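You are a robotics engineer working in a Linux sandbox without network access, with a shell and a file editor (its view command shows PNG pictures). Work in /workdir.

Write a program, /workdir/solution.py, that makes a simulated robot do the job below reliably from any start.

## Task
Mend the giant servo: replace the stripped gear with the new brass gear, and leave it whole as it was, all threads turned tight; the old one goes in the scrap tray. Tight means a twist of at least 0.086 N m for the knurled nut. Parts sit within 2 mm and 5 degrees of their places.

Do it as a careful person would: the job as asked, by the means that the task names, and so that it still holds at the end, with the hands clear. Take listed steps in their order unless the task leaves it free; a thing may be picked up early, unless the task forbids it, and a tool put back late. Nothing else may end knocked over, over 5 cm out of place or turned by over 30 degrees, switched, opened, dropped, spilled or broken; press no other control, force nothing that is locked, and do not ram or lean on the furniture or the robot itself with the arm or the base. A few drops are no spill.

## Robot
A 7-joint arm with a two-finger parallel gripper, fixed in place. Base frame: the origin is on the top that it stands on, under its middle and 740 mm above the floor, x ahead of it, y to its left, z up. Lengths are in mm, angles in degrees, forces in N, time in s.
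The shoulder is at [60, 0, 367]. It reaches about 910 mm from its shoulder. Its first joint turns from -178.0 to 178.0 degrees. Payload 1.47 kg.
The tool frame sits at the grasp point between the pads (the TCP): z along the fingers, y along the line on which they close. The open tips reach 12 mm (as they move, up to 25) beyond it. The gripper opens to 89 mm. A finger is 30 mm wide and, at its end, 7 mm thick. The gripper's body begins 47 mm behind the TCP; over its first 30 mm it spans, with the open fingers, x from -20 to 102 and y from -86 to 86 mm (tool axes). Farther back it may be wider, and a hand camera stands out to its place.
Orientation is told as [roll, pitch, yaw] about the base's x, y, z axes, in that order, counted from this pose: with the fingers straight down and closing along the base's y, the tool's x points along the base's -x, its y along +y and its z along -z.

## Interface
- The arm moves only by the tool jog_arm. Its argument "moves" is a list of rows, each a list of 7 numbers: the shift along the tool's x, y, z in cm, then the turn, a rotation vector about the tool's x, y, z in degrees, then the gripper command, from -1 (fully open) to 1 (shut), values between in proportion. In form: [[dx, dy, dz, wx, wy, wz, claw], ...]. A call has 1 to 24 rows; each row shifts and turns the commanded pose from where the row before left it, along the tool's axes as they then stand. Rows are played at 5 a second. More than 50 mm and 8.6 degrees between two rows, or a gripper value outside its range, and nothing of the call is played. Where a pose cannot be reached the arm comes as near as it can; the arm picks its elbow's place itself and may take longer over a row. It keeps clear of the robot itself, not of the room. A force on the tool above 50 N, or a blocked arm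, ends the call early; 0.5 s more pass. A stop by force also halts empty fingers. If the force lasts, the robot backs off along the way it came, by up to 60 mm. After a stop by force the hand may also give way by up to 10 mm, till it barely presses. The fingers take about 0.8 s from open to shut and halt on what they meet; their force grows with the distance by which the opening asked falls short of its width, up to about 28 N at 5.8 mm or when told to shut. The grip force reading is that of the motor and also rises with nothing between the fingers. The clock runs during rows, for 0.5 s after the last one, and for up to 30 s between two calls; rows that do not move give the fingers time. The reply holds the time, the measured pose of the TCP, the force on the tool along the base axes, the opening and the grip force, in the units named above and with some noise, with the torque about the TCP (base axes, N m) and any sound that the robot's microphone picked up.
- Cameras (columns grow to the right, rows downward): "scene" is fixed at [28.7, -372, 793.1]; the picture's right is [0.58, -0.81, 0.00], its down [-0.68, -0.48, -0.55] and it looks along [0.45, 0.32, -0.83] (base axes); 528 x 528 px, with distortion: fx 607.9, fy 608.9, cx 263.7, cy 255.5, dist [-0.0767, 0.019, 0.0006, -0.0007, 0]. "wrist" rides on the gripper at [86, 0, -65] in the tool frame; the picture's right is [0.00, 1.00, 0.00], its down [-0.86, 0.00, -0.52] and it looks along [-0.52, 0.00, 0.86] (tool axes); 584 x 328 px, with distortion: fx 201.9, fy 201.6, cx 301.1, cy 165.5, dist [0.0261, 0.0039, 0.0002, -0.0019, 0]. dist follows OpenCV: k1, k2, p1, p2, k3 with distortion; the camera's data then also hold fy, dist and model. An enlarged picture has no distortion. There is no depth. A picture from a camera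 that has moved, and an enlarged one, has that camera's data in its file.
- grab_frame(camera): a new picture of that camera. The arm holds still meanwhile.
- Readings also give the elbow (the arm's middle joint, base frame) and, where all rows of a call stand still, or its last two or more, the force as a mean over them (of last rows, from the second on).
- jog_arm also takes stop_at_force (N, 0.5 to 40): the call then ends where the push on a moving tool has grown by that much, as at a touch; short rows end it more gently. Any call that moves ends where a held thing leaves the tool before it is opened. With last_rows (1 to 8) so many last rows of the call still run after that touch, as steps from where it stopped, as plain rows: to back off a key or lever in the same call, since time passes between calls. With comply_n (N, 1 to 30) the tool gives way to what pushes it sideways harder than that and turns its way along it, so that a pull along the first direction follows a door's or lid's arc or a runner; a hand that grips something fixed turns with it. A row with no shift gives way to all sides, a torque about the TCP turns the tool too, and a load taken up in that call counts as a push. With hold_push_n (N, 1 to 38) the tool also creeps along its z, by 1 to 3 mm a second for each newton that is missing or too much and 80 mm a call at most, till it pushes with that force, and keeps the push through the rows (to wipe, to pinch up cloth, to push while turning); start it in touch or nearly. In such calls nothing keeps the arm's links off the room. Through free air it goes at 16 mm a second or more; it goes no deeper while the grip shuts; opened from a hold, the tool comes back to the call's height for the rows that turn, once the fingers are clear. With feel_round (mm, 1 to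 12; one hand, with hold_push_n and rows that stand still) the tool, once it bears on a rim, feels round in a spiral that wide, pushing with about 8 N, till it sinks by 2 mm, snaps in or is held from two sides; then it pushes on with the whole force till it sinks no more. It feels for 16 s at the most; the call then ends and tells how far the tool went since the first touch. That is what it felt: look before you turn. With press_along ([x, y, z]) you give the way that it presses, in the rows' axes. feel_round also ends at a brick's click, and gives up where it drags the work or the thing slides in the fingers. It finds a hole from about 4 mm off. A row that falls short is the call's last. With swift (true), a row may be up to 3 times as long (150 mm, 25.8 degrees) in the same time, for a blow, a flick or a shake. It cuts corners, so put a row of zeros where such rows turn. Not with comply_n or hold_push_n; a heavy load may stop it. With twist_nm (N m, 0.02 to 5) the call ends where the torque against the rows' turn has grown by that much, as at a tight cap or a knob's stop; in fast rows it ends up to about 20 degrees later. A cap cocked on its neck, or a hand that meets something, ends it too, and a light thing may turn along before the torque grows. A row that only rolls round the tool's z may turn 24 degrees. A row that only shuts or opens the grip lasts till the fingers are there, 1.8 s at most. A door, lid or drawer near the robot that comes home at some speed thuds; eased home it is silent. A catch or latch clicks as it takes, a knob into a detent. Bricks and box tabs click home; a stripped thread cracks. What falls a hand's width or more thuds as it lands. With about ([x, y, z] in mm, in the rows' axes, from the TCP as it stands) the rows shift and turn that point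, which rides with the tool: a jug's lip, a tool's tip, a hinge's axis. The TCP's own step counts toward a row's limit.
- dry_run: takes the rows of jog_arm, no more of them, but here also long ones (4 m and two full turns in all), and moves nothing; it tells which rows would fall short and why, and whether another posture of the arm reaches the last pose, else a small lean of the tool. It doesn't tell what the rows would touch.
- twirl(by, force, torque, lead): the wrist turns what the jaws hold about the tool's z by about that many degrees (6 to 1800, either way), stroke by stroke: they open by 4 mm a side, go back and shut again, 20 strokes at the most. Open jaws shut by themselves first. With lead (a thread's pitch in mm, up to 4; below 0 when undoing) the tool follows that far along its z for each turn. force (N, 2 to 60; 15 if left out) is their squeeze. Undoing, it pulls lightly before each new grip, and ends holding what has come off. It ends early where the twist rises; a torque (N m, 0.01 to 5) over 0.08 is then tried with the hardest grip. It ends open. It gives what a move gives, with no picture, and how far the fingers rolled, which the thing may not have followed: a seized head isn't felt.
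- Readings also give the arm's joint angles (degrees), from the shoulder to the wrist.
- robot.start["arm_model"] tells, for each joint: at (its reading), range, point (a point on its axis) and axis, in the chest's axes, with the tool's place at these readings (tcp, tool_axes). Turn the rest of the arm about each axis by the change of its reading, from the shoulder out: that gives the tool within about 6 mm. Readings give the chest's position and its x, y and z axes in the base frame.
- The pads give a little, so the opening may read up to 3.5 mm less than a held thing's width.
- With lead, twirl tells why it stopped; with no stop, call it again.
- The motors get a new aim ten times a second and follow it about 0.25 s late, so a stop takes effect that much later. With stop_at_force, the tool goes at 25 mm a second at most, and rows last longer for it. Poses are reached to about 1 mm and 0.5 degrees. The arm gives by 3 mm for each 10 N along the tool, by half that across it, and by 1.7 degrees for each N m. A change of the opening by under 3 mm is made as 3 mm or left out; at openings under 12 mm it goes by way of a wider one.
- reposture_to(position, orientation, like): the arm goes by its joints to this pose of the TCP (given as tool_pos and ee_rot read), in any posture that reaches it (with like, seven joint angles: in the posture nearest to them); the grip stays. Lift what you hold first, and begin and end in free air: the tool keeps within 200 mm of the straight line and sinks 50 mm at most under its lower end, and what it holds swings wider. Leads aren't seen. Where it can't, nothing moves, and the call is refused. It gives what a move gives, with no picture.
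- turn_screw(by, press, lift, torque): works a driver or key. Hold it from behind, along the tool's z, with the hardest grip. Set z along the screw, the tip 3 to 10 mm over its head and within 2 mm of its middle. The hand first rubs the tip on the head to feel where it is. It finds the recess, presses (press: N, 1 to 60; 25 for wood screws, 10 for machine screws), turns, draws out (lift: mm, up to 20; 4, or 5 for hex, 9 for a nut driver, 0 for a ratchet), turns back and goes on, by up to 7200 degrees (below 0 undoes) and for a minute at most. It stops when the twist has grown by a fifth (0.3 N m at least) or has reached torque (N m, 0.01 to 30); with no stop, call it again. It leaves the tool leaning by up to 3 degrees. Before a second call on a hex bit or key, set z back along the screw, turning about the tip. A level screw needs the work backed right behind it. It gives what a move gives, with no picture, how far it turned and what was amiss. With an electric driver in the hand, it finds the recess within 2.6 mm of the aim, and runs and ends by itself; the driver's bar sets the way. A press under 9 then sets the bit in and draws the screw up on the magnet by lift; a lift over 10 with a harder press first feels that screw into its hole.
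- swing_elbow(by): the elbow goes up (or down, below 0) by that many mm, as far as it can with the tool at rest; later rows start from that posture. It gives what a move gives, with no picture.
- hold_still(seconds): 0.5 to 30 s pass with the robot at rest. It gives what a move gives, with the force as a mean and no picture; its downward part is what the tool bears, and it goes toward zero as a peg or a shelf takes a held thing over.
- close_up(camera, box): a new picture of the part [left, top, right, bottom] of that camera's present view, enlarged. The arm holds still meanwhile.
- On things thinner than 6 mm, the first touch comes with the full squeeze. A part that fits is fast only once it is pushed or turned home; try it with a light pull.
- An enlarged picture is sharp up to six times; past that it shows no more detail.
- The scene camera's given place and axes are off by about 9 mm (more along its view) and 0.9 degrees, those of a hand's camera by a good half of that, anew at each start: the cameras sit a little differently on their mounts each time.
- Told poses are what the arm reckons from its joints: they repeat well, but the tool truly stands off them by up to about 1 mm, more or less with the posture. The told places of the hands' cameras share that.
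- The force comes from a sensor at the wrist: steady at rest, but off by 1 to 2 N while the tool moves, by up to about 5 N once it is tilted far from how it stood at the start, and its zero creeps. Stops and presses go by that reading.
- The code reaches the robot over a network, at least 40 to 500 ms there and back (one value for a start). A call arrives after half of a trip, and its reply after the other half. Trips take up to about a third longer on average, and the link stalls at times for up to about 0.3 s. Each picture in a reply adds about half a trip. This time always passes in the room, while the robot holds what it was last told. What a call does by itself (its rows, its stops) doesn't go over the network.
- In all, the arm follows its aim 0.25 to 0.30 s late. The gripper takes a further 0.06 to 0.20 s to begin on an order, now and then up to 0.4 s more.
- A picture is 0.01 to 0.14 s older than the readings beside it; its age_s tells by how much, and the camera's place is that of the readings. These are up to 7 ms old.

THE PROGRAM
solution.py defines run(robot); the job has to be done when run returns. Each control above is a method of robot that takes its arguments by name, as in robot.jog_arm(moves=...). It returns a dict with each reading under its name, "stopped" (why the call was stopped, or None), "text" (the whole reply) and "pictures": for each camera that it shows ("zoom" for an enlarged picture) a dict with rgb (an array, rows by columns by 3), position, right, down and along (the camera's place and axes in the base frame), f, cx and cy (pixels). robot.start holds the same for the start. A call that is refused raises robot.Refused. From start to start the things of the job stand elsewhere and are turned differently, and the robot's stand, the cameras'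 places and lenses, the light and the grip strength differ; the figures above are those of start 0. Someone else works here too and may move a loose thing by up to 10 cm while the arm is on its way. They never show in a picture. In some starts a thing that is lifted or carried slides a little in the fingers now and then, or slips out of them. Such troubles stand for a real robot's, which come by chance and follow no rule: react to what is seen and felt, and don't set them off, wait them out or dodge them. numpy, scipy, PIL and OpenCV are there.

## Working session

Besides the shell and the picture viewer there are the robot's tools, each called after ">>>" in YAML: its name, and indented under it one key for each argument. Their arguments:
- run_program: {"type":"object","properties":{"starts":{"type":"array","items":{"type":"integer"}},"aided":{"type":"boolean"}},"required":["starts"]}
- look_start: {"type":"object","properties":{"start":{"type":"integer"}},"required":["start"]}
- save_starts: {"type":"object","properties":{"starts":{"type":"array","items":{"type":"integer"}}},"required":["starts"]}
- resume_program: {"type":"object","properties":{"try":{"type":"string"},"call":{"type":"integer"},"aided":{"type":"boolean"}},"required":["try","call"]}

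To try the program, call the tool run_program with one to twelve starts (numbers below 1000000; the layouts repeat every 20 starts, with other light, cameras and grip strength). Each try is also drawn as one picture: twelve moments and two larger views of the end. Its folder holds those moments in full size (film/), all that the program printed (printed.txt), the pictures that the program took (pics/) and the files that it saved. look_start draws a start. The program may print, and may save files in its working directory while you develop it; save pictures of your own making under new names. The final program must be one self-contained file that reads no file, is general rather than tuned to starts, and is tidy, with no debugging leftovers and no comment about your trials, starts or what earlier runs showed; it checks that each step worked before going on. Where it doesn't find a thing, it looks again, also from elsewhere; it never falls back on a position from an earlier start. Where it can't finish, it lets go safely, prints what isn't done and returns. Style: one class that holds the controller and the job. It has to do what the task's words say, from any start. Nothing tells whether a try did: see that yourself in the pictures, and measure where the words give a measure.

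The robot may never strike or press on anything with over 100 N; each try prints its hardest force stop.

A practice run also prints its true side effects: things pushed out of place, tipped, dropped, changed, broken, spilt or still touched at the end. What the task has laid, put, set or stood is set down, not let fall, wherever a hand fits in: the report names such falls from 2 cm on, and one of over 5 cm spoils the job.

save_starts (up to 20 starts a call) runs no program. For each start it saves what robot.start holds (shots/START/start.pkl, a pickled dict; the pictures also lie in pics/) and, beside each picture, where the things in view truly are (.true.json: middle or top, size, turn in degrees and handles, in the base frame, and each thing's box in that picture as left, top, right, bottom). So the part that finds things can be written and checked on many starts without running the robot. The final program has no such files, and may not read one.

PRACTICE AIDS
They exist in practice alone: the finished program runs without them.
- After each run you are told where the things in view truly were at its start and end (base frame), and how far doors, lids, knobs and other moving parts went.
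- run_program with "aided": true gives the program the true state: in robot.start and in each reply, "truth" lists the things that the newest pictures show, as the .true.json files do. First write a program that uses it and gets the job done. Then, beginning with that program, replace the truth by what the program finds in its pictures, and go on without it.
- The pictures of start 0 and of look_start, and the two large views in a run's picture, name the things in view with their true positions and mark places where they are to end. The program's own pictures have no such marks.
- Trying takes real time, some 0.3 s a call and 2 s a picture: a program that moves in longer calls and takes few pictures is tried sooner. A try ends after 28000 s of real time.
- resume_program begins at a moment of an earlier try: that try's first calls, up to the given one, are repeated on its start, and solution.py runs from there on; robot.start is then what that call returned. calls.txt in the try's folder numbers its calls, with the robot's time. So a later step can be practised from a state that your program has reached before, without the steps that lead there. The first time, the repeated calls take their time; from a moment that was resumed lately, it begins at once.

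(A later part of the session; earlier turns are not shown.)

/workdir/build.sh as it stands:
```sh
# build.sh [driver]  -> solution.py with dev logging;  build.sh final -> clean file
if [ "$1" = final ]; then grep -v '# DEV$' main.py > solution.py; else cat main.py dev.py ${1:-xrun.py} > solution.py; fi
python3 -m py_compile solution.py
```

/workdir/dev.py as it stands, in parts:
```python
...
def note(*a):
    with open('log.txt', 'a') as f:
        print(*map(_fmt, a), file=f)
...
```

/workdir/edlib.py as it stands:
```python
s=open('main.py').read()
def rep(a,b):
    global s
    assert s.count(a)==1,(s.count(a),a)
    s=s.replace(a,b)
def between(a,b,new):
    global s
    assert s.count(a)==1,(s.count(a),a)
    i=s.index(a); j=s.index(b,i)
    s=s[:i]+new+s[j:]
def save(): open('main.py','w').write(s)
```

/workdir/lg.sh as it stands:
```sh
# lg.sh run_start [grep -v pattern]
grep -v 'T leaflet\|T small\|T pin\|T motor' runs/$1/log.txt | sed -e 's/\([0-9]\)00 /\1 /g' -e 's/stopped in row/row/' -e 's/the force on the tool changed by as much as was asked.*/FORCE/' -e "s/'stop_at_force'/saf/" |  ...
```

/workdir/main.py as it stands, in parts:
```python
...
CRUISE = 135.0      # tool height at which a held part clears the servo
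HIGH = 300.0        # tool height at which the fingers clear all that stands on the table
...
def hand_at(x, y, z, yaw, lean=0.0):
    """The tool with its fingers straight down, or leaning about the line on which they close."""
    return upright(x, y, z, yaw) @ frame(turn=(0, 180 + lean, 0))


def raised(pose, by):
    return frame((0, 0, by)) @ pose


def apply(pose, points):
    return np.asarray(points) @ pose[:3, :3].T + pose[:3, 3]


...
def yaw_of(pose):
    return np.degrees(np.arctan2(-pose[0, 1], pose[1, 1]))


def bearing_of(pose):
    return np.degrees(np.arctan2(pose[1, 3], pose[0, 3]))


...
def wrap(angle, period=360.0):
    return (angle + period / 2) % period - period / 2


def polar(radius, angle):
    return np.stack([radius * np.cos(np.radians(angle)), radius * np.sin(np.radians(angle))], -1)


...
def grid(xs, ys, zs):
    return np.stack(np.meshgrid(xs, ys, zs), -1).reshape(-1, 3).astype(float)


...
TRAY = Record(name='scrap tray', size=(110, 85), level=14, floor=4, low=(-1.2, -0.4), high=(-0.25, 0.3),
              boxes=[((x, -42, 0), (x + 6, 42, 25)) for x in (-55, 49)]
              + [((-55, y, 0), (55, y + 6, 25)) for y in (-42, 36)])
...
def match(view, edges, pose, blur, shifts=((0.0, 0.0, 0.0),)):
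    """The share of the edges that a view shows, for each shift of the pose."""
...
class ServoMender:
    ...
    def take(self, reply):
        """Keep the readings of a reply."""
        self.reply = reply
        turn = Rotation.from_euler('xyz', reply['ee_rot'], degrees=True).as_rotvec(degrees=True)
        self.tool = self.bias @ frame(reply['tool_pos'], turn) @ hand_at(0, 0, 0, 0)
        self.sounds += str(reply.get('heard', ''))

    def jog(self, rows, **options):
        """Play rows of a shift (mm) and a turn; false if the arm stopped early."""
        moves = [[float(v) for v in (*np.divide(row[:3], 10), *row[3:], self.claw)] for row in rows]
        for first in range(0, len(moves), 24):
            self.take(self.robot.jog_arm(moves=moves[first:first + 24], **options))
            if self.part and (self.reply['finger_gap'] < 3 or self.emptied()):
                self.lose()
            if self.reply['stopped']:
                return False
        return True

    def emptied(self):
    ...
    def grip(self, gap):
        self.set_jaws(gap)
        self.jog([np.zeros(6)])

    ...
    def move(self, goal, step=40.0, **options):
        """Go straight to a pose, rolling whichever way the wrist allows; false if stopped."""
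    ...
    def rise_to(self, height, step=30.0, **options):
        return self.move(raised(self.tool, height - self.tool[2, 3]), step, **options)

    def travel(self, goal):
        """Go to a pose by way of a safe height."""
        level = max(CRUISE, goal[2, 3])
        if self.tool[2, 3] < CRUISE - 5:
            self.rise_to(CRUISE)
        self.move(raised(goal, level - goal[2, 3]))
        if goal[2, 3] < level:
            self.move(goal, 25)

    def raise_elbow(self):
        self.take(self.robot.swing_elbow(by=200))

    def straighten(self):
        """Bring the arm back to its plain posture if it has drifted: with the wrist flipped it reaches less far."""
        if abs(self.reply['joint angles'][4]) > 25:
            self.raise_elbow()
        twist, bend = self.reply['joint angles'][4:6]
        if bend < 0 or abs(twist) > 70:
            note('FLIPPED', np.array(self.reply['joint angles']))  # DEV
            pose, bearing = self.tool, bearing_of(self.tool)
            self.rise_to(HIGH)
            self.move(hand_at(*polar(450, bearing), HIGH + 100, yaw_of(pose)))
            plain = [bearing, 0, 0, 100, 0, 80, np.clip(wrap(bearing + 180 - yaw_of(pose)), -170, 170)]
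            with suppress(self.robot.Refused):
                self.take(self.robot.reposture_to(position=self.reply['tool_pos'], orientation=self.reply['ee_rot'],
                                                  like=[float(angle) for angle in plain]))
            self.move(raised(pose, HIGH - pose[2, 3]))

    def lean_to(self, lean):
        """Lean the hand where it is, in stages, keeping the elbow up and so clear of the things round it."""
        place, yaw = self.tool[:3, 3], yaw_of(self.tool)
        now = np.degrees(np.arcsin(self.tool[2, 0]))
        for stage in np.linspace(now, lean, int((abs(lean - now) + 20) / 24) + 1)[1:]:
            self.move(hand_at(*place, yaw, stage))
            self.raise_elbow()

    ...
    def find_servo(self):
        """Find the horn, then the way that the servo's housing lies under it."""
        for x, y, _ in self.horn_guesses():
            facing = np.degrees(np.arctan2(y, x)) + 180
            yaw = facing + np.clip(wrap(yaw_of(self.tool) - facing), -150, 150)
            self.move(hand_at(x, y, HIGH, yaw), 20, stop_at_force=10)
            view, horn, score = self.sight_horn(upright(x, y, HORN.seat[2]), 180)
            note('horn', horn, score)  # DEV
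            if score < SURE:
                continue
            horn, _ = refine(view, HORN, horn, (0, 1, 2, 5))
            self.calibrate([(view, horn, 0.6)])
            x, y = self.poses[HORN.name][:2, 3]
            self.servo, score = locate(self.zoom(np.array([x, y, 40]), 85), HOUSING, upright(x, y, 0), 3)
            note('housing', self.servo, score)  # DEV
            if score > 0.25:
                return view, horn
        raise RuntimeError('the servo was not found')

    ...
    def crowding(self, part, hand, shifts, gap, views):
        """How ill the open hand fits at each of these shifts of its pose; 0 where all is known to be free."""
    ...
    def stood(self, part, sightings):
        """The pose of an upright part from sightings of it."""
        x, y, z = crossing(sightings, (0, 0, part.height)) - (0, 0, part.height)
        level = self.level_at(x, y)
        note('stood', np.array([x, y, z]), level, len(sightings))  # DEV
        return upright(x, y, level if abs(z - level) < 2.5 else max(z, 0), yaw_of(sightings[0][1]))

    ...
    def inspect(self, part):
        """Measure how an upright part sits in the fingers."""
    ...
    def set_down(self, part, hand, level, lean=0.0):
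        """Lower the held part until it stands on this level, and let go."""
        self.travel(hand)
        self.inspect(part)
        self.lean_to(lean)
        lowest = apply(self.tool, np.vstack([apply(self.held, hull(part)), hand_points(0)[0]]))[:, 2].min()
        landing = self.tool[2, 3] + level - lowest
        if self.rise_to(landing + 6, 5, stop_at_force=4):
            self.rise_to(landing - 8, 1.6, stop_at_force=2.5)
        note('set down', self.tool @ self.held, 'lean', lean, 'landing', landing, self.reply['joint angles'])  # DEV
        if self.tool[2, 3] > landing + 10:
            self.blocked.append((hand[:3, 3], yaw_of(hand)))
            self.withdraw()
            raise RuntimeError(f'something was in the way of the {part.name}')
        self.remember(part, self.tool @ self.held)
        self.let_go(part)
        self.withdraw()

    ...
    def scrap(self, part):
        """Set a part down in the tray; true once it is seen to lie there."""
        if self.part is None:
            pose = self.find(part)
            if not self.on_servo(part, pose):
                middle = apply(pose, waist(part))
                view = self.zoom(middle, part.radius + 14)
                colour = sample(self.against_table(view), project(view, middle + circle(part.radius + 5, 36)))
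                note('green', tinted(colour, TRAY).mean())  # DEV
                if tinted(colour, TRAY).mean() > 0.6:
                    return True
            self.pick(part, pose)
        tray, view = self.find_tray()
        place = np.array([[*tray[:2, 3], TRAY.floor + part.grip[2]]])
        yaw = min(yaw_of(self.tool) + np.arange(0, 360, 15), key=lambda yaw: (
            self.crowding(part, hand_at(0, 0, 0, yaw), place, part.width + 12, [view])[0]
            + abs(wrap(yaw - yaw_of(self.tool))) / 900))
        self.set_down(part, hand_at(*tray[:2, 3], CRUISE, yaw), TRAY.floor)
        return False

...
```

```bash
cd /workdir && cat > edit9.py <<'E'
from edlib import *
rep("abs(z - level) < 2.5","abs(z - level) < 3.5")
rep('''        self.move(raised(goal, level - goal[2, 3]))
        if goal[2, 3] < level:
''','''        self.move(raised(goal, level - goal[2, 3]))
        if norm((self.tool - goal)[:2, 3]) > 8 and self.straighten():
            self.move(raised(goal, level - goal[2, 3]))
        if goal[2, 3] < level:
''')
between('''    def straighten(self):''','''    def lean_to''','''    def straighten(self):
        """Put the arm back in its plain posture if the shoulder or wrist has flipped, which cuts its reach.

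        True if it had to.
        """
        if abs(self.reply['joint angles'][4]) > 25:
            self.raise_elbow()
        pose, bearing = self.tool, bearing_of(self.tool)
        swivel, _, _, _, twist, bend, _ = self.reply['joint angles']
        if abs(wrap(swivel - bearing)) < 70 and abs(twist) < 70 and bend > 0:
            return False
        note('FLIPPED', np.array(self.reply['joint angles']))  # DEV
        self.rise_to(HIGH)
        self.move(hand_at(*polar(450, bearing), HIGH + 100, yaw_of(pose)))
        plain = [bearing, 0, 0, 100, 0, 80, np.clip(wrap(bearing + 180 - yaw_of(pose)), -170, 170)]
        with suppress(self.robot.Refused):
            self.take(self.robot.reposture_to(position=self.reply['tool_pos'], orientation=self.reply['ee_rot'],
                                              like=[float(angle) for angle in plain]))
        note('PLAIN', np.array(self.reply['joint angles']))  # DEV
        self.move(raised(pose, HIGH - pose[2, 3]))
        return True

''')
rep('''            self.move(hand_at(x, y, HIGH, yaw), 20, stop_at_force=10)
            view, horn''','''            self.move(hand_at(x, y, HIGH, yaw), 20, stop_at_force=10)
            self.straighten()
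            view, horn''')
between('''        place = np.array([[*tray[:2, 3], TRAY.floor + part.grip[2]]])''','''        return False

    # ------------------------------------------------------------------------------ fitting''','''        places, options = apply(tray, grid([0, -22, 22], [0], [TRAY.floor + part.grip[2]])), []
        for turn in range(-180, 180, 15):
            yaw = yaw_of(self.tool) + turn
            costs = self.crowding(part, hand_at(0, 0, 0, yaw), places, part.width + 12, [view]) + [0, 0.5, 0.5]
            costs += abs(turn) / 900 + sum(norm(places[:, :2] - at[:2], axis=1) < 10 for at, _ in self.blocked)
            options.append((costs.min(), hand_at(*places[costs.argmin(), :2], CRUISE, yaw)))
        self.set_down(part, min(options, key=lambda option: option[0])[1], TRAY.floor)
''')
rep('''        self.travel(hand)
        self.inspect(part)
        self.lean_to(lean)
''','''        self.travel(hand)
        if norm((self.tool - hand)[:2, 3]) > 12:
            self.blocked.append((hand[:3, 3], yaw_of(hand)))
            raise RuntimeError(f'the place for the {part.name} is out of reach')
        self.inspect(part)
        self.lean_to(lean)
''')
save()
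E
python3 edit9.py && bash build.sh
```

```text
(no output)
```

>>> run_program:
  starts: [22,26,91,28,29,31,33,34,35,38,39,52]
  aided: true

```text
start 22: the program ran to its end; ended at 686 s after 417 calls; force stops 0; side effects: none; picture: runs/035_start22/film.png
truly, at the start (base frame, mm): brass gear middle [235.0, 342.0, 8.0], turned 104.0 degrees; round servo horn middle [400.0, 397.0, 78.0], turned 45.0 degrees; gear cover middle [412.0, 409.0, 60.0], turned 45.0 degrees; knurled nut middle [400.0, 397.0, 87.0], turned 45.0 degrees; scrap tray top [369.0, 502.0, 4.0], turned 62.0 degrees
truly, at the end (base frame, mm): round servo horn middle [401.0, 397.0, 78.0], turned 45.0 degrees; gear cover middle [412.0, 409.0, 60.0], turned 45.0 degrees; knurled nut middle [400.0, 397.0, 87.0], turned 25.0 degrees; stripped gear middle [367.0, 502.0, 12.0], turned 0.0 degrees; scrap tray top [369.0, 502.0, 4.0], turned 62.0 degrees; scrap tray middle [369.0, 502.0, 13.0], turned 62.0 degrees; leaflet middle [196.0, 646.0, 133.0], turned 61.0 degrees; small battery light middle [610.0, 635.0, 50.0], turned 143.0 degrees; pin board middle [256.0, 267.0, 9.0], turned 45.0 degrees
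The servo is mended.

start 26: the program ran to its end; ended at 1107 s after 606 calls; force stops 0; side effects: none; picture: runs/035_start26/film.png
truly, at the start (base frame, mm): brass gear middle [569.0, -91.0, 8.0], turned -110.0 degrees; round servo horn middle [614.0, 48.0, 78.0], turned 0.0 degrees; gear cover middle [630.0, 48.0, 60.0], turned 0.0 degrees; knurled nut middle [614.0, 48.0, 87.0], turned 0.0 degrees; scrap tray top [630.0, 248.0, 4.0], turned 0.0 degrees; pin board middle [420.0, 58.0, 9.0], turned 0.0 degrees
truly, at the end (base frame, mm): round servo horn middle [614.0, 48.0, 78.0], turned 1.0 degrees; gear cover middle [630.0, 48.0, 61.0], turned 0.0 degrees; knurled nut middle [614.0, 48.0, 87.0], turned 97.0 degrees; stripped gear middle [626.0, 248.0, 12.0], turned -90.0 degrees; scrap tray top [630.0, 248.0, 4.0], turned 0.0 degrees; scrap tray middle [630.0, 248.0, 13.0], turned 0.0 degrees; leaflet middle [603.0, 414.0, 133.0], turned 2.0 degrees; pin board middle [420.0, 58.0, 9.0], turned 0.0 degrees; small battery light middle [930.0, 68.0, 50.0], turned 98.0 degrees
Setback: the output gear is not where it was seen.
Setback: the knurled nut slipped out of the fingers.
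Setback: the knurled nut could not be gripped.
Setback: the knurled nut could not be gripped.
Setback: the knurled nut slipped out of the fingers.
Setback: the knurled nut is not where it was seen.
Setback: the knurled nut is not where it was seen.
The servo is mended.

start 91: the program ran to its end; ended at 334 s after 241 calls; force stops 0; side effects: none; picture: runs/035_start91/film.png
truly, at the start (base frame, mm): brass gear middle [456.0, -125.0, 8.0], turned 158.0 degrees; round servo horn middle [414.0, -52.0, 78.0], turned 0.0 degrees; gear cover middle [430.0, -52.0, 60.0], turned 0.0 degrees; knurled nut middle [414.0, -52.0, 87.0], turned 0.0 degrees; scrap tray top [430.0, 148.0, 4.0], turned 0.0 degrees; scrap tray middle [430.0, 148.0, 13.0], turned 0.0 degrees; small battery light middle [730.0, -32.0, 50.0], turned 98.0 degrees; pin board middle [220.0, -42.0, 9.0], turned 0.0 degrees; leaflet middle [455.0, 333.0, 133.0], turned -1.0 degrees
truly, at the end (base frame, mm): motor gear middle [446.0, -52.0, 54.0], turned 0.0 degrees; brass gear middle [456.0, -125.0, 8.0], turned 158.0 degrees; output gear middle [550.0, 8.0, 16.0], turned 90.0 degrees; round servo horn middle [528.0, 68.0, 4.0], turned 0.0 degrees; gear cover middle [563.0, -76.0, 14.0], turned 0.0 degrees; knurled nut middle [336.0, 69.0, 6.0], turned -122.0 degrees; stripped gear middle [428.0, 147.0, 12.0], turned -95.0 degrees; scrap tray top [430.0, 148.0, 4.0], turned 0.0 degrees; scrap tray middle [430.0, 148.0, 13.0], turned 0.0 degrees; leaflet middle [455.0, 333.0, 133.0], turned -1.0 degrees; pin board middle [220.0, -42.0, 9.0], turned 0.0 degrees; small battery light middle [730.0, -32.0, 50.0], turned 98.0 degrees
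Setback: the stripped gear could not be gripped.
Setback: the stripped gear could not be gripped.
Setback: the stripped gear could not be gripped.
Setback: the stripped gear could not be gripped.
Setback: the stripped gear could not be gripped.
Setback: the stripped gear could not be gripped.
Setback: the stripped gear could not be gripped.
Setback: the stripped gear could not be gripped.
Setback: the stripped gear could not be gripped.
Stopped: a step failed again and again. Not done: put the stripped gear in the scrap tray, fit the brass gear, fit the output gear, fit the gear cover, fit the horn, fit the knurled nut, see that the stripped gear is in the scrap tray.

start 28: the program ran to its end; ended at 1331 s after 751 calls; force stops 4, the hardest at 65 N; side effects: giant nut on the floor; picture: runs/035_start28/film.png
truly, at the start (base frame, mm): brass gear middle [267.0, -202.0, 16.0], turned 47.0 degrees; round servo horn middle [464.0, -152.0, 78.0], turned 0.0 degrees; gear cover middle [480.0, -152.0, 60.0], turned 0.0 degrees; knurled nut middle [464.0, -152.0, 87.0], turned 0.0 degrees; scrap tray top [385.0, -59.0, 4.0], turned -177.0 degrees; leaflet middle [443.0, 150.0, 133.0], turned -9.0 degrees; scrap tray middle [385.0, -59.0, 13.0], turned -177.0 degrees
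truly, at the end (base frame, mm): brass gear middle [267.0, -202.0, 16.0], turned 47.0 degrees; round servo horn middle [464.0, -152.0, 78.0], turned -69.0 degrees; gear cover middle [480.0, -152.0, 60.0], turned 0.0 degrees; scrap tray top [385.0, -59.0, 4.0], turned -177.0 degrees; leaflet middle [432.0, 177.0, 133.0], turned -8.0 degrees; scrap tray middle [385.0, -59.0, 13.0], turned -177.0 degrees; pin board middle [242.0, -185.0, 9.0], turned 3.0 degrees
Setback: the knurled nut slipped out of the fingers.
Setback: the knurled nut was not found.
Setback: the knurled nut could not be gripped.
Setback: the knurled nut could not be gripped.
Setback: the knurled nut could not be gripped.
Stopped: a step failed again and again. Not done: take off the knurled nut, take off the horn, take off the gear cover, take off the output gear, put the stripped gear in the scrap tray, fit the brass gear, fit the output gear, fit the gear cover, fit the horn, fit the knurled nut, see that the stripped gear is in the scrap tray.

start 29: the program ran to its end; ended at 737 s after 400 calls; force stops 0; side effects: none; picture: runs/035_start29/film.png
truly, at the start (base frame, mm): brass gear middle [475.0, -26.0, 8.0], turned 154.0 degrees; round servo horn middle [414.0, -152.0, 78.0], turned 0.0 degrees; gear cover middle [430.0, -152.0, 60.0], turned 0.0 degrees; knurled nut middle [414.0, -152.0, 87.0], turned 0.0 degrees; scrap tray top [430.0, 48.0, 4.0], turned 0.0 degrees; scrap tray middle [430.0, 48.0, 13.0], turned 0.0 degrees; leaflet middle [418.0, 221.0, 133.0], turned -3.0 degrees; pin board middle [220.0, -142.0, 9.0], turned 0.0 degrees
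truly, at the end (base frame, mm): round servo horn middle [414.0, -152.0, 78.0], turned 0.0 degrees; gear cover middle [430.0, -152.0, 60.0], turned 0.0 degrees; knurled nut middle [414.0, -152.0, 87.0], turned 116.0 degrees; stripped gear middle [428.0, 47.0, 12.0], turned -105.0 degrees; scrap tray top [430.0, 48.0, 4.0], turned 0.0 degrees; scrap tray middle [430.0, 48.0, 13.0], turned 0.0 degrees; leaflet middle [418.0, 221.0, 133.0], turned -3.0 degrees; pin board middle [220.0, -142.0, 9.0], turned 0.0 degrees; small battery light middle [730.0, -132.0, 50.0], turned 98.0 degrees
The servo is mended.

start 31: the program ran to its end; ended at 708 s after 426 calls; force stops 0; side effects: none; picture: runs/035_start31/film.png
truly, at the start (base frame, mm): brass gear middle [456.0, -125.0, 8.0], turned 158.0 degrees; round servo horn middle [414.0, -52.0, 78.0], turned 0.0 degrees; gear cover middle [430.0, -52.0, 60.0], turned 0.0 degrees; knurled nut middle [414.0, -52.0, 87.0], turned 0.0 degrees; scrap tray top [430.0, 148.0, 4.0], turned 0.0 degrees; leaflet middle [455.0, 333.0, 133.0], turned -1.0 degrees; scrap tray middle [430.0, 148.0, 13.0], turned 0.0 degrees; pin board middle [220.0, -42.0, 9.0], turned 0.0 degrees
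truly, at the end (base frame, mm): round servo horn middle [414.0, -52.0, 78.0], turned -1.0 degrees; gear cover middle [430.0, -52.0, 60.0], turned 0.0 degrees; knurled nut middle [414.0, -52.0, 87.0], turned 8.0 degrees; stripped gear middle [428.0, 147.0, 12.0], turned -105.0 degrees; scrap tray top [430.0, 148.0, 4.0], turned 0.0 degrees; scrap tray middle [430.0, 148.0, 13.0], turned 0.0 degrees; leaflet middle [455.0, 333.0, 133.0], turned -1.0 degrees; pin board middle [220.0, -42.0, 9.0], turned 0.0 degrees; small battery light middle [730.0, -32.0, 50.0], turned 98.0 degrees
Setback: the knurled nut slipped out of the fingers.
The servo is mended.

start 33: the program ran to its end; ended at 600 s after 392 calls; force stops 0; side effects: none; picture: runs/035_start33/film.png
truly, at the start (base frame, mm): brass gear middle [-45.0, -590.0, 8.0], turned 96.0 degrees; round servo horn middle [48.0, -614.0, 78.0], turned -90.0 degrees; gear cover middle [48.0, -630.0, 60.0], turned -90.0 degrees; knurled nut middle [48.0, -614.0, 87.0], turned -90.0 degrees; scrap tray top [248.0, -630.0, 4.0], turned -90.0 degrees; pin board middle [58.0, -420.0, 9.0], turned -90.0 degrees
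truly, at the end (base frame, mm): round servo horn middle [48.0, -614.0, 78.0], turned 179.0 degrees; gear cover middle [48.0, -630.0, 61.0], turned -90.0 degrees; knurled nut middle [48.0, -614.0, 87.0], turned 27.0 degrees; stripped gear middle [249.0, -628.0, 12.0], turned -180.0 degrees; scrap tray top [248.0, -630.0, 4.0], turned -90.0 degrees; leaflet middle [412.0, -622.0, 133.0], turned -87.0 degrees; scrap tray middle [248.0, -630.0, 13.0], turned -90.0 degrees; pin board middle [58.0, -420.0, 9.0], turned -90.0 degrees; small battery light middle [68.0, -930.0, 50.0], turned 8.0 degrees
The servo is mended.

start 34: the program ran to its end; ended at 629 s after 427 calls; force stops 1, the hardest at 50 N; side effects: none; picture: runs/035_start34/film.png
truly, at the start (base frame, mm): brass gear middle [319.0, -353.0, 8.0], turned 177.0 degrees; round servo horn middle [468.0, -400.0, 78.0], turned -45.0 degrees; gear cover middle [480.0, -411.0, 60.0], turned -45.0 degrees; knurled nut middle [468.0, -400.0, 87.0], turned -45.0 degrees; scrap tray top [621.0, -270.0, 4.0], turned -45.0 degrees; pin board middle [338.0, -256.0, 9.0], turned -45.0 degrees
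truly, at the end (base frame, mm): round servo horn middle [469.0, -400.0, 78.0], turned -15.0 degrees; gear cover middle [480.0, -411.0, 60.0], turned -45.0 degrees; knurled nut middle [468.0, -400.0, 87.0], turned -67.0 degrees; stripped gear middle [620.0, -268.0, 12.0], turned -135.0 degrees; scrap tray top [621.0, -270.0, 4.0], turned -45.0 degrees; scrap tray middle [621.0, -270.0, 13.0], turned -45.0 degrees; leaflet middle [677.0, -103.0, 133.0], turned -45.0 degrees; pin board middle [338.0, -256.0, 9.0], turned -45.0 degrees; small battery light middle [706.0, -609.0, 50.0], turned 53.0 degrees
Setback: the stripped gear could not be gripped.
The servo is mended.

start 35: the program ran to its end; ended at 868 s after 457 calls; force stops 0; side effects: none; picture: runs/035_start35/film.png
truly, at the start (base frame, mm): brass gear middle [394.0, -144.0, 8.0], turned -145.0 degrees; round servo horn middle [414.0, -52.0, 78.0], turned 0.0 degrees; gear cover middle [430.0, -52.0, 60.0], turned 0.0 degrees; knurled nut middle [414.0, -52.0, 87.0], turned 0.0 degrees; scrap tray top [430.0, 148.0, 4.0], turned 0.0 degrees; scrap tray middle [430.0, 148.0, 13.0], turned 0.0 degrees; leaflet middle [462.0, 319.0, 133.0], turned 1.0 degrees; pin board middle [220.0, -42.0, 9.0], turned 0.0 degrees; small battery light middle [730.0, -32.0, 50.0], turned 98.0 degrees
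truly, at the end (base frame, mm): round servo horn middle [414.0, -52.0, 78.0], turned 0.0 degrees; gear cover middle [430.0, -52.0, 60.0], turned 0.0 degrees; knurled nut middle [414.0, -52.0, 87.0], turned 19.0 degrees; stripped gear middle [428.0, 149.0, 12.0], turned -90.0 degrees; scrap tray top [430.0, 148.0, 4.0], turned 0.0 degrees; scrap tray middle [430.0, 148.0, 13.0], turned 0.0 degrees; leaflet middle [462.0, 319.0, 133.0], turned 1.0 degrees; pin board middle [220.0, -42.0, 9.0], turned 0.0 degrees; small battery light middle [730.0, -32.0, 50.0], turned 98.0 degrees
Setback: the brass gear is not where it was seen.
The servo is mended.

start 38: the program ran to its end; ended at 610 s after 407 calls; force stops 0; side effects: none; picture: runs/035_start38/film.png
truly, at the start (base frame, mm): brass gear middle [541.0, -172.0, 14.0], turned -160.0 degrees; round servo horn middle [464.0, -152.0, 78.0], turned 0.0 degrees; gear cover middle [480.0, -152.0, 60.0], turned 0.0 degrees; knurled nut middle [464.0, -152.0, 87.0], turned 0.0 degrees; scrap tray top [480.0, 48.0, 4.0], turned 0.0 degrees; scrap tray middle [480.0, 48.0, 13.0], turned 0.0 degrees; pin board middle [270.0, -142.0, 9.0], turned 0.0 degrees; leaflet middle [469.0, 219.0, 133.0], turned -3.0 degrees; small battery light middle [780.0, -132.0, 50.0], turned 98.0 degrees
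truly, at the end (base frame, mm): round servo horn middle [464.0, -152.0, 78.0], turned -1.0 degrees; gear cover middle [480.0, -152.0, 60.0], turned 0.0 degrees; knurled nut middle [464.0, -152.0, 87.0], turned -21.0 degrees; stripped gear middle [479.0, 49.0, 12.0], turned -90.0 degrees; scrap tray top [480.0, 48.0, 4.0], turned 0.0 degrees; scrap tray middle [480.0, 48.0, 13.0], turned 0.0 degrees; leaflet middle [469.0, 219.0, 133.0], turned -3.0 degrees; pin board middle [270.0, -142.0, 9.0], turned 0.0 degrees; small battery light middle [780.0, -132.0, 50.0], turned 98.0 degrees
The servo is mended.

start 39: the program ran to its end; ended at 628 s after 399 calls; force stops 0; side effects: none; picture: runs/035_start39/film.png
truly, at the start (base frame, mm): brass gear middle [379.0, -54.0, 8.0], turned 127.0 degrees; round servo horn middle [364.0, -152.0, 78.0], turned 0.0 degrees; gear cover middle [380.0, -152.0, 60.0], turned 0.0 degrees; knurled nut middle [364.0, -152.0, 87.0], turned 0.0 degrees; scrap tray top [380.0, 48.0, 4.0], turned 0.0 degrees; pin board middle [170.0, -142.0, 9.0], turned 0.0 degrees
truly, at the end (base frame, mm): round servo horn middle [364.0, -153.0, 78.0], turned 0.0 degrees; gear cover middle [380.0, -152.0, 60.0], turned 0.0 degrees; knurled nut middle [364.0, -152.0, 87.0], turned -115.0 degrees; stripped gear middle [377.0, 49.0, 12.0], turned -105.0 degrees; scrap tray top [380.0, 48.0, 4.0], turned 0.0 degrees; leaflet middle [379.0, 207.0, 133.0], turned 1.0 degrees; scrap tray middle [380.0, 48.0, 13.0], turned 0.0 degrees; pin board middle [170.0, -142.0, 9.0], turned 0.0 degrees; small battery light middle [680.0, -132.0, 50.0], turned 98.0 degrees
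Setback: the gear cover is not where it was seen.
The servo is mended.

start 52: the program ran to its end; ended at 770 s after 403 calls; force stops 0; side effects: none; picture: runs/035_start52/film.png
truly, at the start (base frame, mm): brass gear middle [424.0, -286.0, 8.0], turned -145.0 degrees; round servo horn middle [464.0, -202.0, 78.0], turned 0.0 degrees; gear cover middle [480.0, -202.0, 60.0], turned 0.0 degrees; knurled nut middle [464.0, -202.0, 87.0], turned 0.0 degrees; scrap tray top [480.0, -2.0, 4.0], turned 0.0 degrees; pin board middle [270.0, -192.0, 9.0], turned 0.0 degrees
truly, at the end (base frame, mm): round servo horn middle [464.0, -202.0, 78.0], turned 0.0 degrees; gear cover middle [480.0, -202.0, 60.0], turned 0.0 degrees; knurled nut middle [464.0, -202.0, 87.0], turned 39.0 degrees; stripped gear middle [478.0, -2.0, 12.0], turned -75.0 degrees; scrap tray top [480.0, -2.0, 4.0], turned 0.0 degrees; scrap tray middle [480.0, -2.0, 13.0], turned 0.0 degrees; leaflet middle [511.0, 167.0, 133.0], turned 3.0 degrees; pin board middle [270.0, -192.0, 9.0], turned 0.0 degrees; small battery light middle [780.0, -182.0, 50.0], turned 98.0 degrees
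The servo is mended.
```

```bash
cd /workdir && bash lg.sh 035_start91 190 | awk '/=== pick stripped/{n++} n>=1' | grep -v 'grab_frame\|close_up\|^costs' | sed -e 's/F \[.*\] Tz.*gap/gap/' | sed -n 8,62p
```

```text
    #150 231.9 jog 1  [430.1, -51.4, 135.2] [0.1, -0.2, 180.0] gap 32.0 0.1 J7 -4.4 E 654.0   
    #151 232.9 jog 1  [430.4, -51.8, 122.7] [0.0, 0.3, 179.9] gap 32.0 0.1 J7 -3.0 E 651.2   
resight [-0.23, 0.06] 0.690
on servo stripped gear [431.20 -52.10 51.60 | 11.9 t0.0] 0.533 rel [0.75 -0.47 2.60 | -0.2 t0.0]
=== pick stripped gear
    #154 235.7 jog 8 {saf: 4} [429.0, -50.4, 86.1] [0.0, -0.2, -180.0] gap 32.0 0.1 J7 2.9 E 637.1   
    #155 236.7 jog 2 {saf: 4} [430.4, -51.0, 81.5] [0.0, -0.1, -180.0] gap 32.0 0.0 J7 3.6 E 633.9   
    #156 238.2 jog 1  [430.8, -51.5, 82.5] [0.0, -0.1, 180.0] gap 7.7 27.9 J7 3.6 E 635.1   
    #157 239.4 jog 1  [430.2, -50.9, 81.3] [0.0, -0.1, -180.0] gap 32.0 0.1 J7 3.8 E 634.0   
    #158 240.5 jog 2  [429.5, -51.5, 134.9] [0.0, 0.0, 180.0] gap 32.0 0.0 J7 -4.6 E 655.3   
SETBACK the stripped gear could not be gripped
    #159 241.4 jog 1  [429.7, -51.1, 134.7] [0.0, 0.0, 180.0] gap 32.0 0.0 J7 -4.5 E 653.8   
    #160 242.2 jog 1  [430.4, -50.9, 123.2] [0.0, -0.1, -180.0] gap 32.0 0.1 J7 -2.7 E 651.1   
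resight [0.07, -0.27] 0.692
on servo stripped gear [430.85 -52.10 50.80 | 11.9 t0.0] 0.577 rel [0.39 -0.11 1.80 | 0.1 t0.0]
=== pick stripped gear
    #163 244.9 jog 8 {saf: 4} [430.2, -51.9, 85.7] [0.0, 0.0, 180.0] gap 32.0 0.0 J7 3.0 E 635.8   
    #164 246.0 jog 2 {saf: 4} [429.4, -50.8, 80.0] [0.0, -0.1, -180.0] gap 32.0 0.1 J7 4.0 E 634.1   
    #165 247.3 jog 1  [430.8, -51.4, 83.2] [0.1, 0.1, 180.0] gap 7.7 28.3 J7 3.6 E 635.0   
        T stripped gear [431.0, -52.0, 57.0] 0.0 1
    #166 249.0 jog 1  [430.7, -51.5, 83.2] [0.0, -0.1, 180.0] gap 32.0 0.1 J7 3.4 E 634.9   
        T stripped gear [431.0, -52.0, 57.0] 0.0 0
    #167 250.0 jog 2  [428.9, -50.4, 131.0] [0.0, 0.0, 180.0] gap 32.0 0.0 J7 -4.0 E 653.9   
SETBACK the stripped gear could not be gripped
    #168 250.9 jog 1  [430.2, -51.8, 135.9] [0.0, 0.0, 179.9] gap 32.0 0.1 J7 -4.7 E 655.0   
    #169 251.8 jog 1  [429.8, -51.0, 122.8] [0.0, -0.1, -180.0] gap 32.0 0.1 J7 -2.8 E 650.7   
resight [0.19, 0.14] 0.686
on servo stripped gear [431.59 -52.21 51.60 | 12.0 t0.0] 0.517 rel [0.88 -0.47 2.60 | 0.1 t0.0]
=== pick stripped gear
    #172 254.5 jog 8 {saf: 4} [430.9, -51.7, 86.5] [0.0, 0.0, 180.0] gap 32.0 0.1 J7 2.8 E 637.0   
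    #173 255.6 jog 2 {saf: 4} [429.7, -50.7, 80.7] [0.0, -0.1, 180.0] gap 32.0 0.0 J7 3.8 E 633.9   
    #174 257.1 jog 1  [431.0, -50.9, 82.6] [0.1, 0.1, 179.5] gap 7.7 27.9 J7 4.1 E 635.0   
        T stripped gear [431.0, -52.0, 57.0] -1.0 0
    #175 259.2 jog 1  [430.9, -50.9, 82.6] [0.0, -0.1, 179.5] gap 32.0 0.0 J7 3.9 E 635.0   
    #176 260.2 jog 2  [429.0, -50.9, 133.3] [0.0, 0.1, 179.5] gap 32.0 0.0 J7 -4.0 E 653.9   
SETBACK the stripped gear could not be gripped
    #177 261.1 jog 1  [430.2, -50.8, 135.5] [0.0, 0.1, 180.0] gap 32.0 0.0 J7 -4.6 E 654.9   
    #178 262.0 jog 1  [430.5, -50.7, 122.2] [0.0, 0.1, -180.0] gap 32.0 0.1 J7 -2.7 E 651.1   
resight [0.09, 0.05] 0.660
on servo stripped gear [431.50 -51.71 51.20 | 11.3 t0.0] 0.548 rel [0.80 -0.01 2.20 | -0.7 t0.0]
=== pick stripped gear
    #181 264.7 jog 8 {saf: 4} [430.0, -52.2, 85.7] [0.0, 0.1, -180.0] gap 32.0 0.1 J7 2.7 E 637.3   
    #182 265.8 jog 2 {saf: 4} [430.3, -51.1, 80.9] [0.0, 0.0, 180.0] gap 32.0 0.1 J7 3.7 E 634.0   
    #183 267.0 jog 1  [431.4, -51.5, 83.1] [0.1, 0.2, -180.0] gap 8.0 28.0 J7 3.5 E 635.0   
    #184 268.7 jog 1  [431.2, -51.5, 83.0] [0.0, 0.0, 180.0] gap 32.0 0.0 J7 3.4 E 635.0   
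    #185 269.8 jog 2  [430.2, -50.6, 132.9] [0.0, 0.1, -180.0] gap 32.0 0.0 J7 -4.3 E 654.0   
SETBACK the stripped gear could not be gripped
    #186 270.7 jog 1  [429.7, -51.5, 134.9] [0.0, 0.1, 180.0] gap 32.0 0.2 J7 -4.7 E 655.2   
    #187 271.5 jog 1  [431.2, -50.6, 123.0] [-0.3, -0.3, 180.0] gap 32.0 0.0 J7 -3.3 E 650.9   
resight [-0.08, 0.09] 0.668
on servo stripped gear [431.55 -51.93 51.20 | 11.1 t0.0] 0.569 rel [0.86 -0.32 2.20 | -0.2 t0.0]
=== pick stripped gear
    #190 274.3 jog 8 {saf: 4} [430.1, -52.0, 86.0] [0.4, -0.3, 180.0] gap 32.0 0.0 J7 3.6 E 636.9   
    #191 275.4 jog 2 {saf: 4} [430.0, -51.4, 80.1] [0.0, 0.0, 180.0] gap 32.0 0.0 J7 3.7 E 634.1   
    #192 276.8 jog 1  [431.4, -51.5, 83.0] [0.1, 0.2, -179.9] gap 8.0 27.6 J7 3.4 E 635.0   
```

```bash
cd /workdir && bash lg.sh 035_start34 220 | grep -v 'grab_frame\|close_up\|^costs' | grep -B22 -A10 'SETBACK' | sed -e 's/Tz.*gap/gap/'
```

```text
        T output gear [482.0, -173.0, 123.0] -135.0 1
in hand output gear was [0.01, -0.26, 27.5] now [-0.07, -0.14, 27.5] yaw -0.034 0.598 full [0.1, 0.18, 27.37] [-0.69, 0.02, -0.58] 0.635
    #146 225.5 jog 21 {saf: 4} [481.2, -173.1, 32.4] [-0.1, 0.1, 44.7] F [0.3, -0.2, -0.4] gap 24.0 27.9 J7 100.6 E 582.1   
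        T output gear [481.0, -174.0, 20.0] -135.0 1
    #147 227.1 jog 9 {saf: 2.5} [481.7, -172.9, 27.5] [-0.1, 0.1, 44.7] F [0.0, -0.2, 0.2] gap 24.0 27.6 J7 100.4 E 578.9  row 5: FORCE
        T output gear [482.0, -174.0, 16.0] -135.0 1
set down [481.62 -174.02 0.00 | -142.5 t0.3] lean -0.0 landing 27.529 [-10.8, 34.7, -9.3, 128.9, 17.3, 17.4, 100.4]
    #148 228.3 jog 1  [481.7, -172.9, 27.4] [-0.1, 0.1, 44.7] F [0.06, -0.24, 0.06] gap 36.0 0.1 J7 100.4 E 578.2   
        T output gear [481.0, -174.0, 16.0] -135.0 0
    #149 229.7 jog 4  [480.9, -172.2, 135.1] [-0.2, 0.1, 44.7] F [0.1, -0.3, -0.4] gap 36.0 0.1 J7 106.2 E 632.0   
    #150 233.3 jog 11  [481.7, -412.0, 135.3] [0.1, -0.3, 134.5] F [-0.1, -0.3, -0.1] gap 32.0 0.2 J7 -1.0 E 570.1   
    #151 234.9 jog 1  [481.7, -411.3, 121.9] [0.2, 0.2, 135.0] F [0.1, -0.2, 0.0] gap 32.0 0.0 J7 -1.4 E 565.9   
resight [0.13, 0.14] 0.769
on servo stripped gear [482.10 -413.15 51.20 | -32.8 t0.0] 0.619 rel [1.25 0.09 2.20 | 12.4 t0.0]
=== pick stripped gear
    #154 237.3 jog 8 {saf: 4} [481.9, -411.6, 86.2] [-0.1, 0.0, 134.8] F [0.2, -0.1, -0.3] gap 32.0 0.0 J7 -1.8 E 548.1   
    #155 238.5 jog 3 {saf: 4} [480.6, -411.0, 80.1] [-0.1, 0.0, 134.3] F [-0.2, -0.3, -0.1] gap 32.0 0.0 J7 -1.5 E 546.0   
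    #156 239.8 jog 1  [481.9, -412.0, 85.2] [-0.1, 0.3, 134.3] F [-0.43, 0.14, 1.69] gap 8.0 27.7 J7 -1.4 E 548.0  row 1: the force on the tool passed its limit at 50 N (the readings are from after the stop); t
        T stripped gear [480.0, -412.0, 57.0] -45.0 1
    #157 240.9 jog 1  [480.9, -410.1, 83.9] [-0.2, -0.2, 134.3] F [0.33, -0.52, 0.57] gap 32.0 0.0 J7 -1.5 E 548.0   
        T stripped gear [480.0, -412.0, 57.0] -45.0 0
    #158 241.9 jog 2  [480.0, -410.0, 134.2] [-0.2, 0.0, 134.2] F [0.1, -0.2, -0.4] gap 32.0 0.0 J7 -1.2 E 571.0   
SETBACK the stripped gear could not be gripped
    #159 242.7 jog 1  [481.9, -411.7, 135.1] [-0.2, 0.0, 134.7] F [0.0, -0.4, -0.3] gap 32.0 0.0 J7 -1.6 E 570.1   
    #160 243.5 jog 1  [481.9, -411.5, 123.8] [0.3, -0.1, 134.7] F [-0.1, -0.2, 0.0] gap 32.0 0.1 J7 -1.2 E 565.0   
resight [-0.05, 0.24] 0.729
on servo stripped gear [481.97 -413.06 51.60 | -33.2 t0.0] 0.602 rel [1.26 -0.34 2.60 | -0.4 t0.0]
=== pick stripped gear
    #163 245.9 jog 8 {saf: 4} [480.4, -410.8, 85.3] [-0.2, 0.0, 134.7] F [0.1, -0.2, 0.0] gap 32.0 0.0 J7 -2.1 E 549.0   
    #164 246.9 jog 2 {saf: 4} [481.7, -410.3, 80.6] [-0.2, -0.1, 134.7] F [0.0, -0.2, -0.2] gap 32.0 0.1 J7 -2.0 E 545.9   
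    #165 248.1 jog 1  [481.9, -411.4, 80.9] [-0.1, 0.0, 134.7] F [-0.12, -0.58, -0.04] gap 20.5 27.3 J7 -2.0 E 544.8   
        T stripped gear [481.0, -412.0, 57.0] -46.0 0
    #166 249.5 jog 4  [481.6, -411.2, 102.4] [-0.2, -0.1, 134.7] F [-0.1, -0.3, -0.1] gap 20.5 28.3 J7 -1.9 E 556.0   
```

```bash
cd /workdir && cat > rel.py <<'E'
import re,glob,sys,numpy as np,collections
D=collections.defaultdict(list)
for f in sorted(glob.glob('runs/0[3-9]*/log.txt')):
    if f[5:8]<sys.argv[1]: continue
    L=open(f).readlines(); seen=set(); 
    for i,l in enumerate(L):
        m=re.match(r'on servo (.*?) \[.*?\] (\S+) rel \[(\S+) (\S+) (\S+) ',l)
        if m and float(m[2])>0.3:
            nxt=L[i+1] if i+1<len(L) else ''
            kind='pick' if nxt.startswith('=== pick') else 'after'
            if (m[1],kind) in seen and kind=='pick': continue
            if kind=='after' and i>2 and any(x.startswith('down') for x in L[i-3:i]): continue
            seen.add((m[1],kind))
            D[m[1],kind].append([float(m[k]) for k in (3,4,5,2)])
for k,v in sorted(D.items()):
    v=np.array(v); print(k,len(v),'x %.2f±%.2f y %.2f±%.2f'%(v[:,0].mean(),v[:,0].std(),v[:,1].mean(),v[:,1].std()),'z',np.percentile(v[:,2],[0,10,50,90,100]).round(1),'score',np.percentile(v[:,3],[0,50]).round(2))
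E
python3 rel.py 032; ls runs/035_start91/pics | sed -n '1,400p' | grep zoom.png | tr '\n' ' '
```

```text
('brass gear', 'after') 42 x 0.11±0.56 y -0.09±0.32 z [-1.  -0.6  0.2  1.4  1.8] score [0.46 0.68]
('gear cover', 'after') 44 x -0.29±0.50 y 0.06±0.34 z [-0.6 -0.2  0.4  1.4  2.2] score [0.53 0.66]
('gear cover', 'pick') 46 x -0.17±0.50 y 0.03±0.17 z [-1.  -1.  -0.2  0.2  2.2] score [0.61 0.69]
('horn', 'after') 42 x -0.07±0.44 y -0.01±0.43 z [-0.6 -0.2  0.2  0.6  1. ] score [0.78 0.89]
('horn', 'pick') 46 x -0.09±0.29 y -0.00±0.21 z [-0.6 -0.6  0.2  0.4  1.8] score [0.81 0.9 ]
('knurled nut', 'after') 42 x 0.21±0.32 y -0.56±0.34 z [-0.6  0.2  1.   1.4  1.4] score [0.67 0.79]
('knurled nut', 'pick') 47 x 0.49±0.43 y -0.02±0.14 z [-0.6 -0.2  0.6  1.   1.8] score [0.71 0.88]
('output gear', 'after') 42 x 0.50±0.28 y -0.06±0.28 z [0.2 0.6 0.6 1.4 1.4] score [0.63 0.72]
('output gear', 'pick') 45 x 0.45±0.32 y 0.02±0.18 z [-0.2 -0.   0.6  1.2  2.6] score [0.62 0.73]
('stripped gear', 'pick') 45 x 0.56±0.38 y -0.03±0.17 z [-0.6  0.4  1.   1.8  2.2] score [0.48 0.6 ]
005_zoom.png 006_zoom.png 017_zoom.png 021_zoom.png 024_zoom.png 028_zoom.png 031_zoom.png 032_zoom.png 035_zoom.png 039_zoom.png 040_zoom.png 099_zoom.png 104_zoom.png 112_zoom.png 113_zoom.png 120_zoom.png 124_zoom.png 132_zoom.png 133_zoom.png 140_zoom.png 145_zoom.png 153_zoom.png 154_zoom.png 161_zoom.png 165_zoom.png 173_zoom.png 174_zoom.png 183_zoom.png 184_zoom.png 193_zoom.png 194_zoom.png 202_zoom.png 203_zoom.png 212_zoom.png 213_zoom.png 222_zoom.png 223_zoom.png 232_zoom.png 233_zoom.png 241_zoom.png 242_zoom.png 251_zoom.png 252_zoom.png 260_zoom.png 261_zoom.png 268_zoom.png 273_zoom.png 
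```

```bash
cd /workdir && python3 - <<'E'
from PIL import Image
ims=[Image.open('runs/035_start91/pics/%s_zoom.png'%n).convert('RGB') for n in ('174','184')]
import glob
w=[f for f in sorted(glob.glob('runs/035_start91/pics/*_wrist.png'))]
print(w)
W=sum(i.width for i in ims); o=Image.new('RGB',(W,ims[0].height)); x=0
for i in ims: o.paste(i,(x,0)); x+=i.width
o.save('my/a.png'); print(o.size)
E
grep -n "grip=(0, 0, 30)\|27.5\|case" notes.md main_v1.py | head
```

```text
['runs/035_start91/pics/000_wrist.png', 'runs/035_start91/pics/008_wrist.png', 'runs/035_start91/pics/011_wrist.png', 'runs/035_start91/pics/013_wrist.png', 'runs/035_start91/pics/101_wrist.png', 'runs/035_start91/pics/122_wrist.png', 'runs/035_start91/pics/143_wrist.png', 'runs/035_start91/pics/163_wrist.png', 'runs/035_start91/pics/269_wrist.png', 'runs/035_start91/pics/271_wrist.png']
(1168, 327)
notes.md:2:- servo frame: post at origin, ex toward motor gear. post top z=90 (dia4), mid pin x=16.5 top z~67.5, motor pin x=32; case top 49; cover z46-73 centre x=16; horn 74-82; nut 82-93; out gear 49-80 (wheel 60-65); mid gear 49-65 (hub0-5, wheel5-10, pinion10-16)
```

View /workdir/my/a.png

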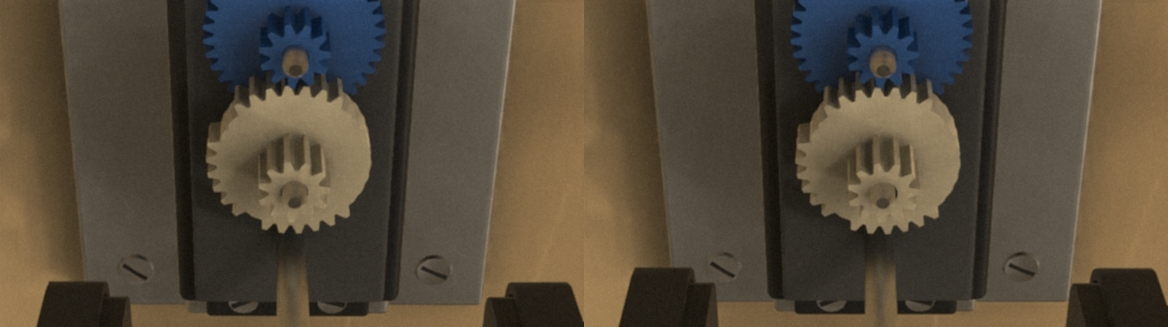

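```bash
cd /workdir && bash lg.sh 035_start28 200 | grep -v 'grab_frame\|close_up\|^costs' | sed -e 's/Tz.*gap/gap/' > /tmp/l28; grep -n -B12 -A8 'SETBACK.*slipped' /tmp/l28 | cut -c1-190; grep -n 'limit at 50\|blocked\|SETBACK' /tmp/l28 | cut -c1-170; grep -n 'T leaflet\|T knurled' runs/035_start28/log.txt | tail -12
```

```text
119-        T knurled nut [467.0, -141.0, 89.0] 160.0 94
120-    #87 145.5 jog 12  [464.8, -152.1, 112.1] [0.2, 0.2, 5.7] F [-0.4, 0.5, 0.0] gap 23.9 0.1 J7 121.3 E 601.8 {'heard': 'thud, thud'}  
121-        T round servo horn [464.0, -152.0, 78.0] -69.0 0
122-        T knurled nut [307.0, -260.0, -725.0] 18.0 165
123-    #88 146.3 jog 1  [464.1, -151.1, 113.0] [-0.3, 0.0, 5.9] F [-0.3, 0.3, -0.3] gap 23.9 0.0 J7 121.4 E 603.1   
124-        T knurled nut [273.0, -230.0, -734.0] 38.0 180
125-    #89 147.5 jog 1  [463.8, -151.8, 112.9] [-0.4, 0.0, 5.9] F [0.04, -0.8, -0.29] gap 2.3 28.0 J7 121.4 E 603.1   
126-    #90 148.6 jog 12  [464.4, -151.3, 114.2] [-0.1, 0.4, 25.8] F [-0.3, 0.8, 0.0] gap 0.0 21.9 J7 104.6 E 609.1  row 3: the force on the tool passed its limit at 50 N (the readings are f
127-    #91 150.2 jog 5 {saf: 4} [464.2, -151.8, 120.1] [-0.2, 0.4, 25.7] F [0.2, 0.3, -0.3] gap 0.0 21.8 J7 105.4 E 612.0   
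128-    #92 151.3 jog 2  [464.2, -151.7, 131.1] [-0.2, 0.4, 25.7] F [-0.4, 0.1, -0.3] gap 0.0 21.9 J7 107.0 E 616.8   
129-    #93 152.5 jog 1  [464.1, -151.9, 131.0] [-0.1, 0.4, 25.7] F [-0.3, 0.04, -0.29] gap 26.8 0.0 J7 107.0 E 616.8   
130-    #94 153.3 jog 1  [463.9, -151.9, 135.0] [-0.1, 0.4, 25.7] F [-0.1, 0.2, -0.4] gap 26.8 0.1 J7 107.6 E 618.9   
131:SETBACK the knurled nut slipped out of the fingers
132-    #95 154.5 swi 0 {'by': 200} [464.1, -151.7, 134.9] [-0.2, 0.4, 25.7] F [0.0, 0.2, -0.3] gap 26.8 0.1 J7 119.8 E 634.9   
133-    #96 159.1 jog 19  [465.1, -151.7, 135.4] [0.1, -0.1, -179.9] F [0.2, 0.0, -0.2] gap 26.8 0.0 J7 -24.8 E 640.0   
134-    #97 159.9 jog 1  [463.9, -151.9, 127.4] [0.1, -0.1, 180.0] F [-0.1, 0.1, -0.3] gap 26.8 0.1 J7 -25.3 E 637.0   
135-resight [0.02, -0.22] 0.849
136-        T output gear [464.0, -152.0, 65.0] -50.0 0
137-on servo knurled nut [463.64 -152.19 86.20 | 0.2 t0.0] 0.058 rel [-0.79 1.01 4.20 | 0.0 t0.0]
138-    #1 162.1 jog 6  [464.0, -151.9, 127.5] [-0.2, 0.2, 130.1] F [-0.2, 0.1, 0.0] gap 26.8 0.0 J7 21.1 E 637.1   
139-on servo knurled nut [463.48 -154.04 87.00 | 0.2 t0.0] 0.056 rel [-0.96 -0.83 5.00 | 0.0 t0.0]
126:    #90 148.6 jog 12  [464.4, -151.3, 114.2] [-0.1, 0.4, 25.8] F [-0.3, 0.8, 0.0] gap 0.0 21.9 J7 104.6 E 609.1  row 3: the force on the tool passed its limit at 50 N
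131:SETBACK the knurled nut slipped out of the fingers
312:SETBACK the knurled nut was not found
530:    #392 709.4 jog 4  [243.1, 74.1, 53.8] [0.4, 0.0, 87.3] F [-0.4, -0.2, -0.3] gap 26.8 0.7 J7 136.4 E 649.2  row 4: the force on the tool passed its limit at 50 N (
533:SETBACK the knurled nut could not be gripped
787:SETBACK the knurled nut could not be gripped
1008:SETBACK the knurled nut could not be gripped
141:        T knurled nut [273.0, -230.0, -734.0] 38.000 180
260:        T leaflet [457.0, 173.0, 133.0] -2.000 0
510:        T leaflet [457.0, 174.0, 133.0] -2.000 0
519:        T leaflet [397.0, 166.0, 133.0] -2.000 0
678:        T leaflet [398.0, 168.0, 133.0] -3.000 0
717:        T leaflet [398.0, 170.0, 133.0] -3.000 0
724:        T leaflet [410.0, 157.0, 133.0] 0.000 0
728:        T leaflet [413.0, 156.0, 133.0] 0.000 0
777:        T leaflet [410.0, 159.0, 133.0] -1.000 0
900:        T leaflet [403.0, 172.0, 133.0] -5.000 0
1055:        T leaflet [400.0, 181.0, 133.0] -7.000 0
1063:        T leaflet [432.0, 177.0, 133.0] -8.000 0
```

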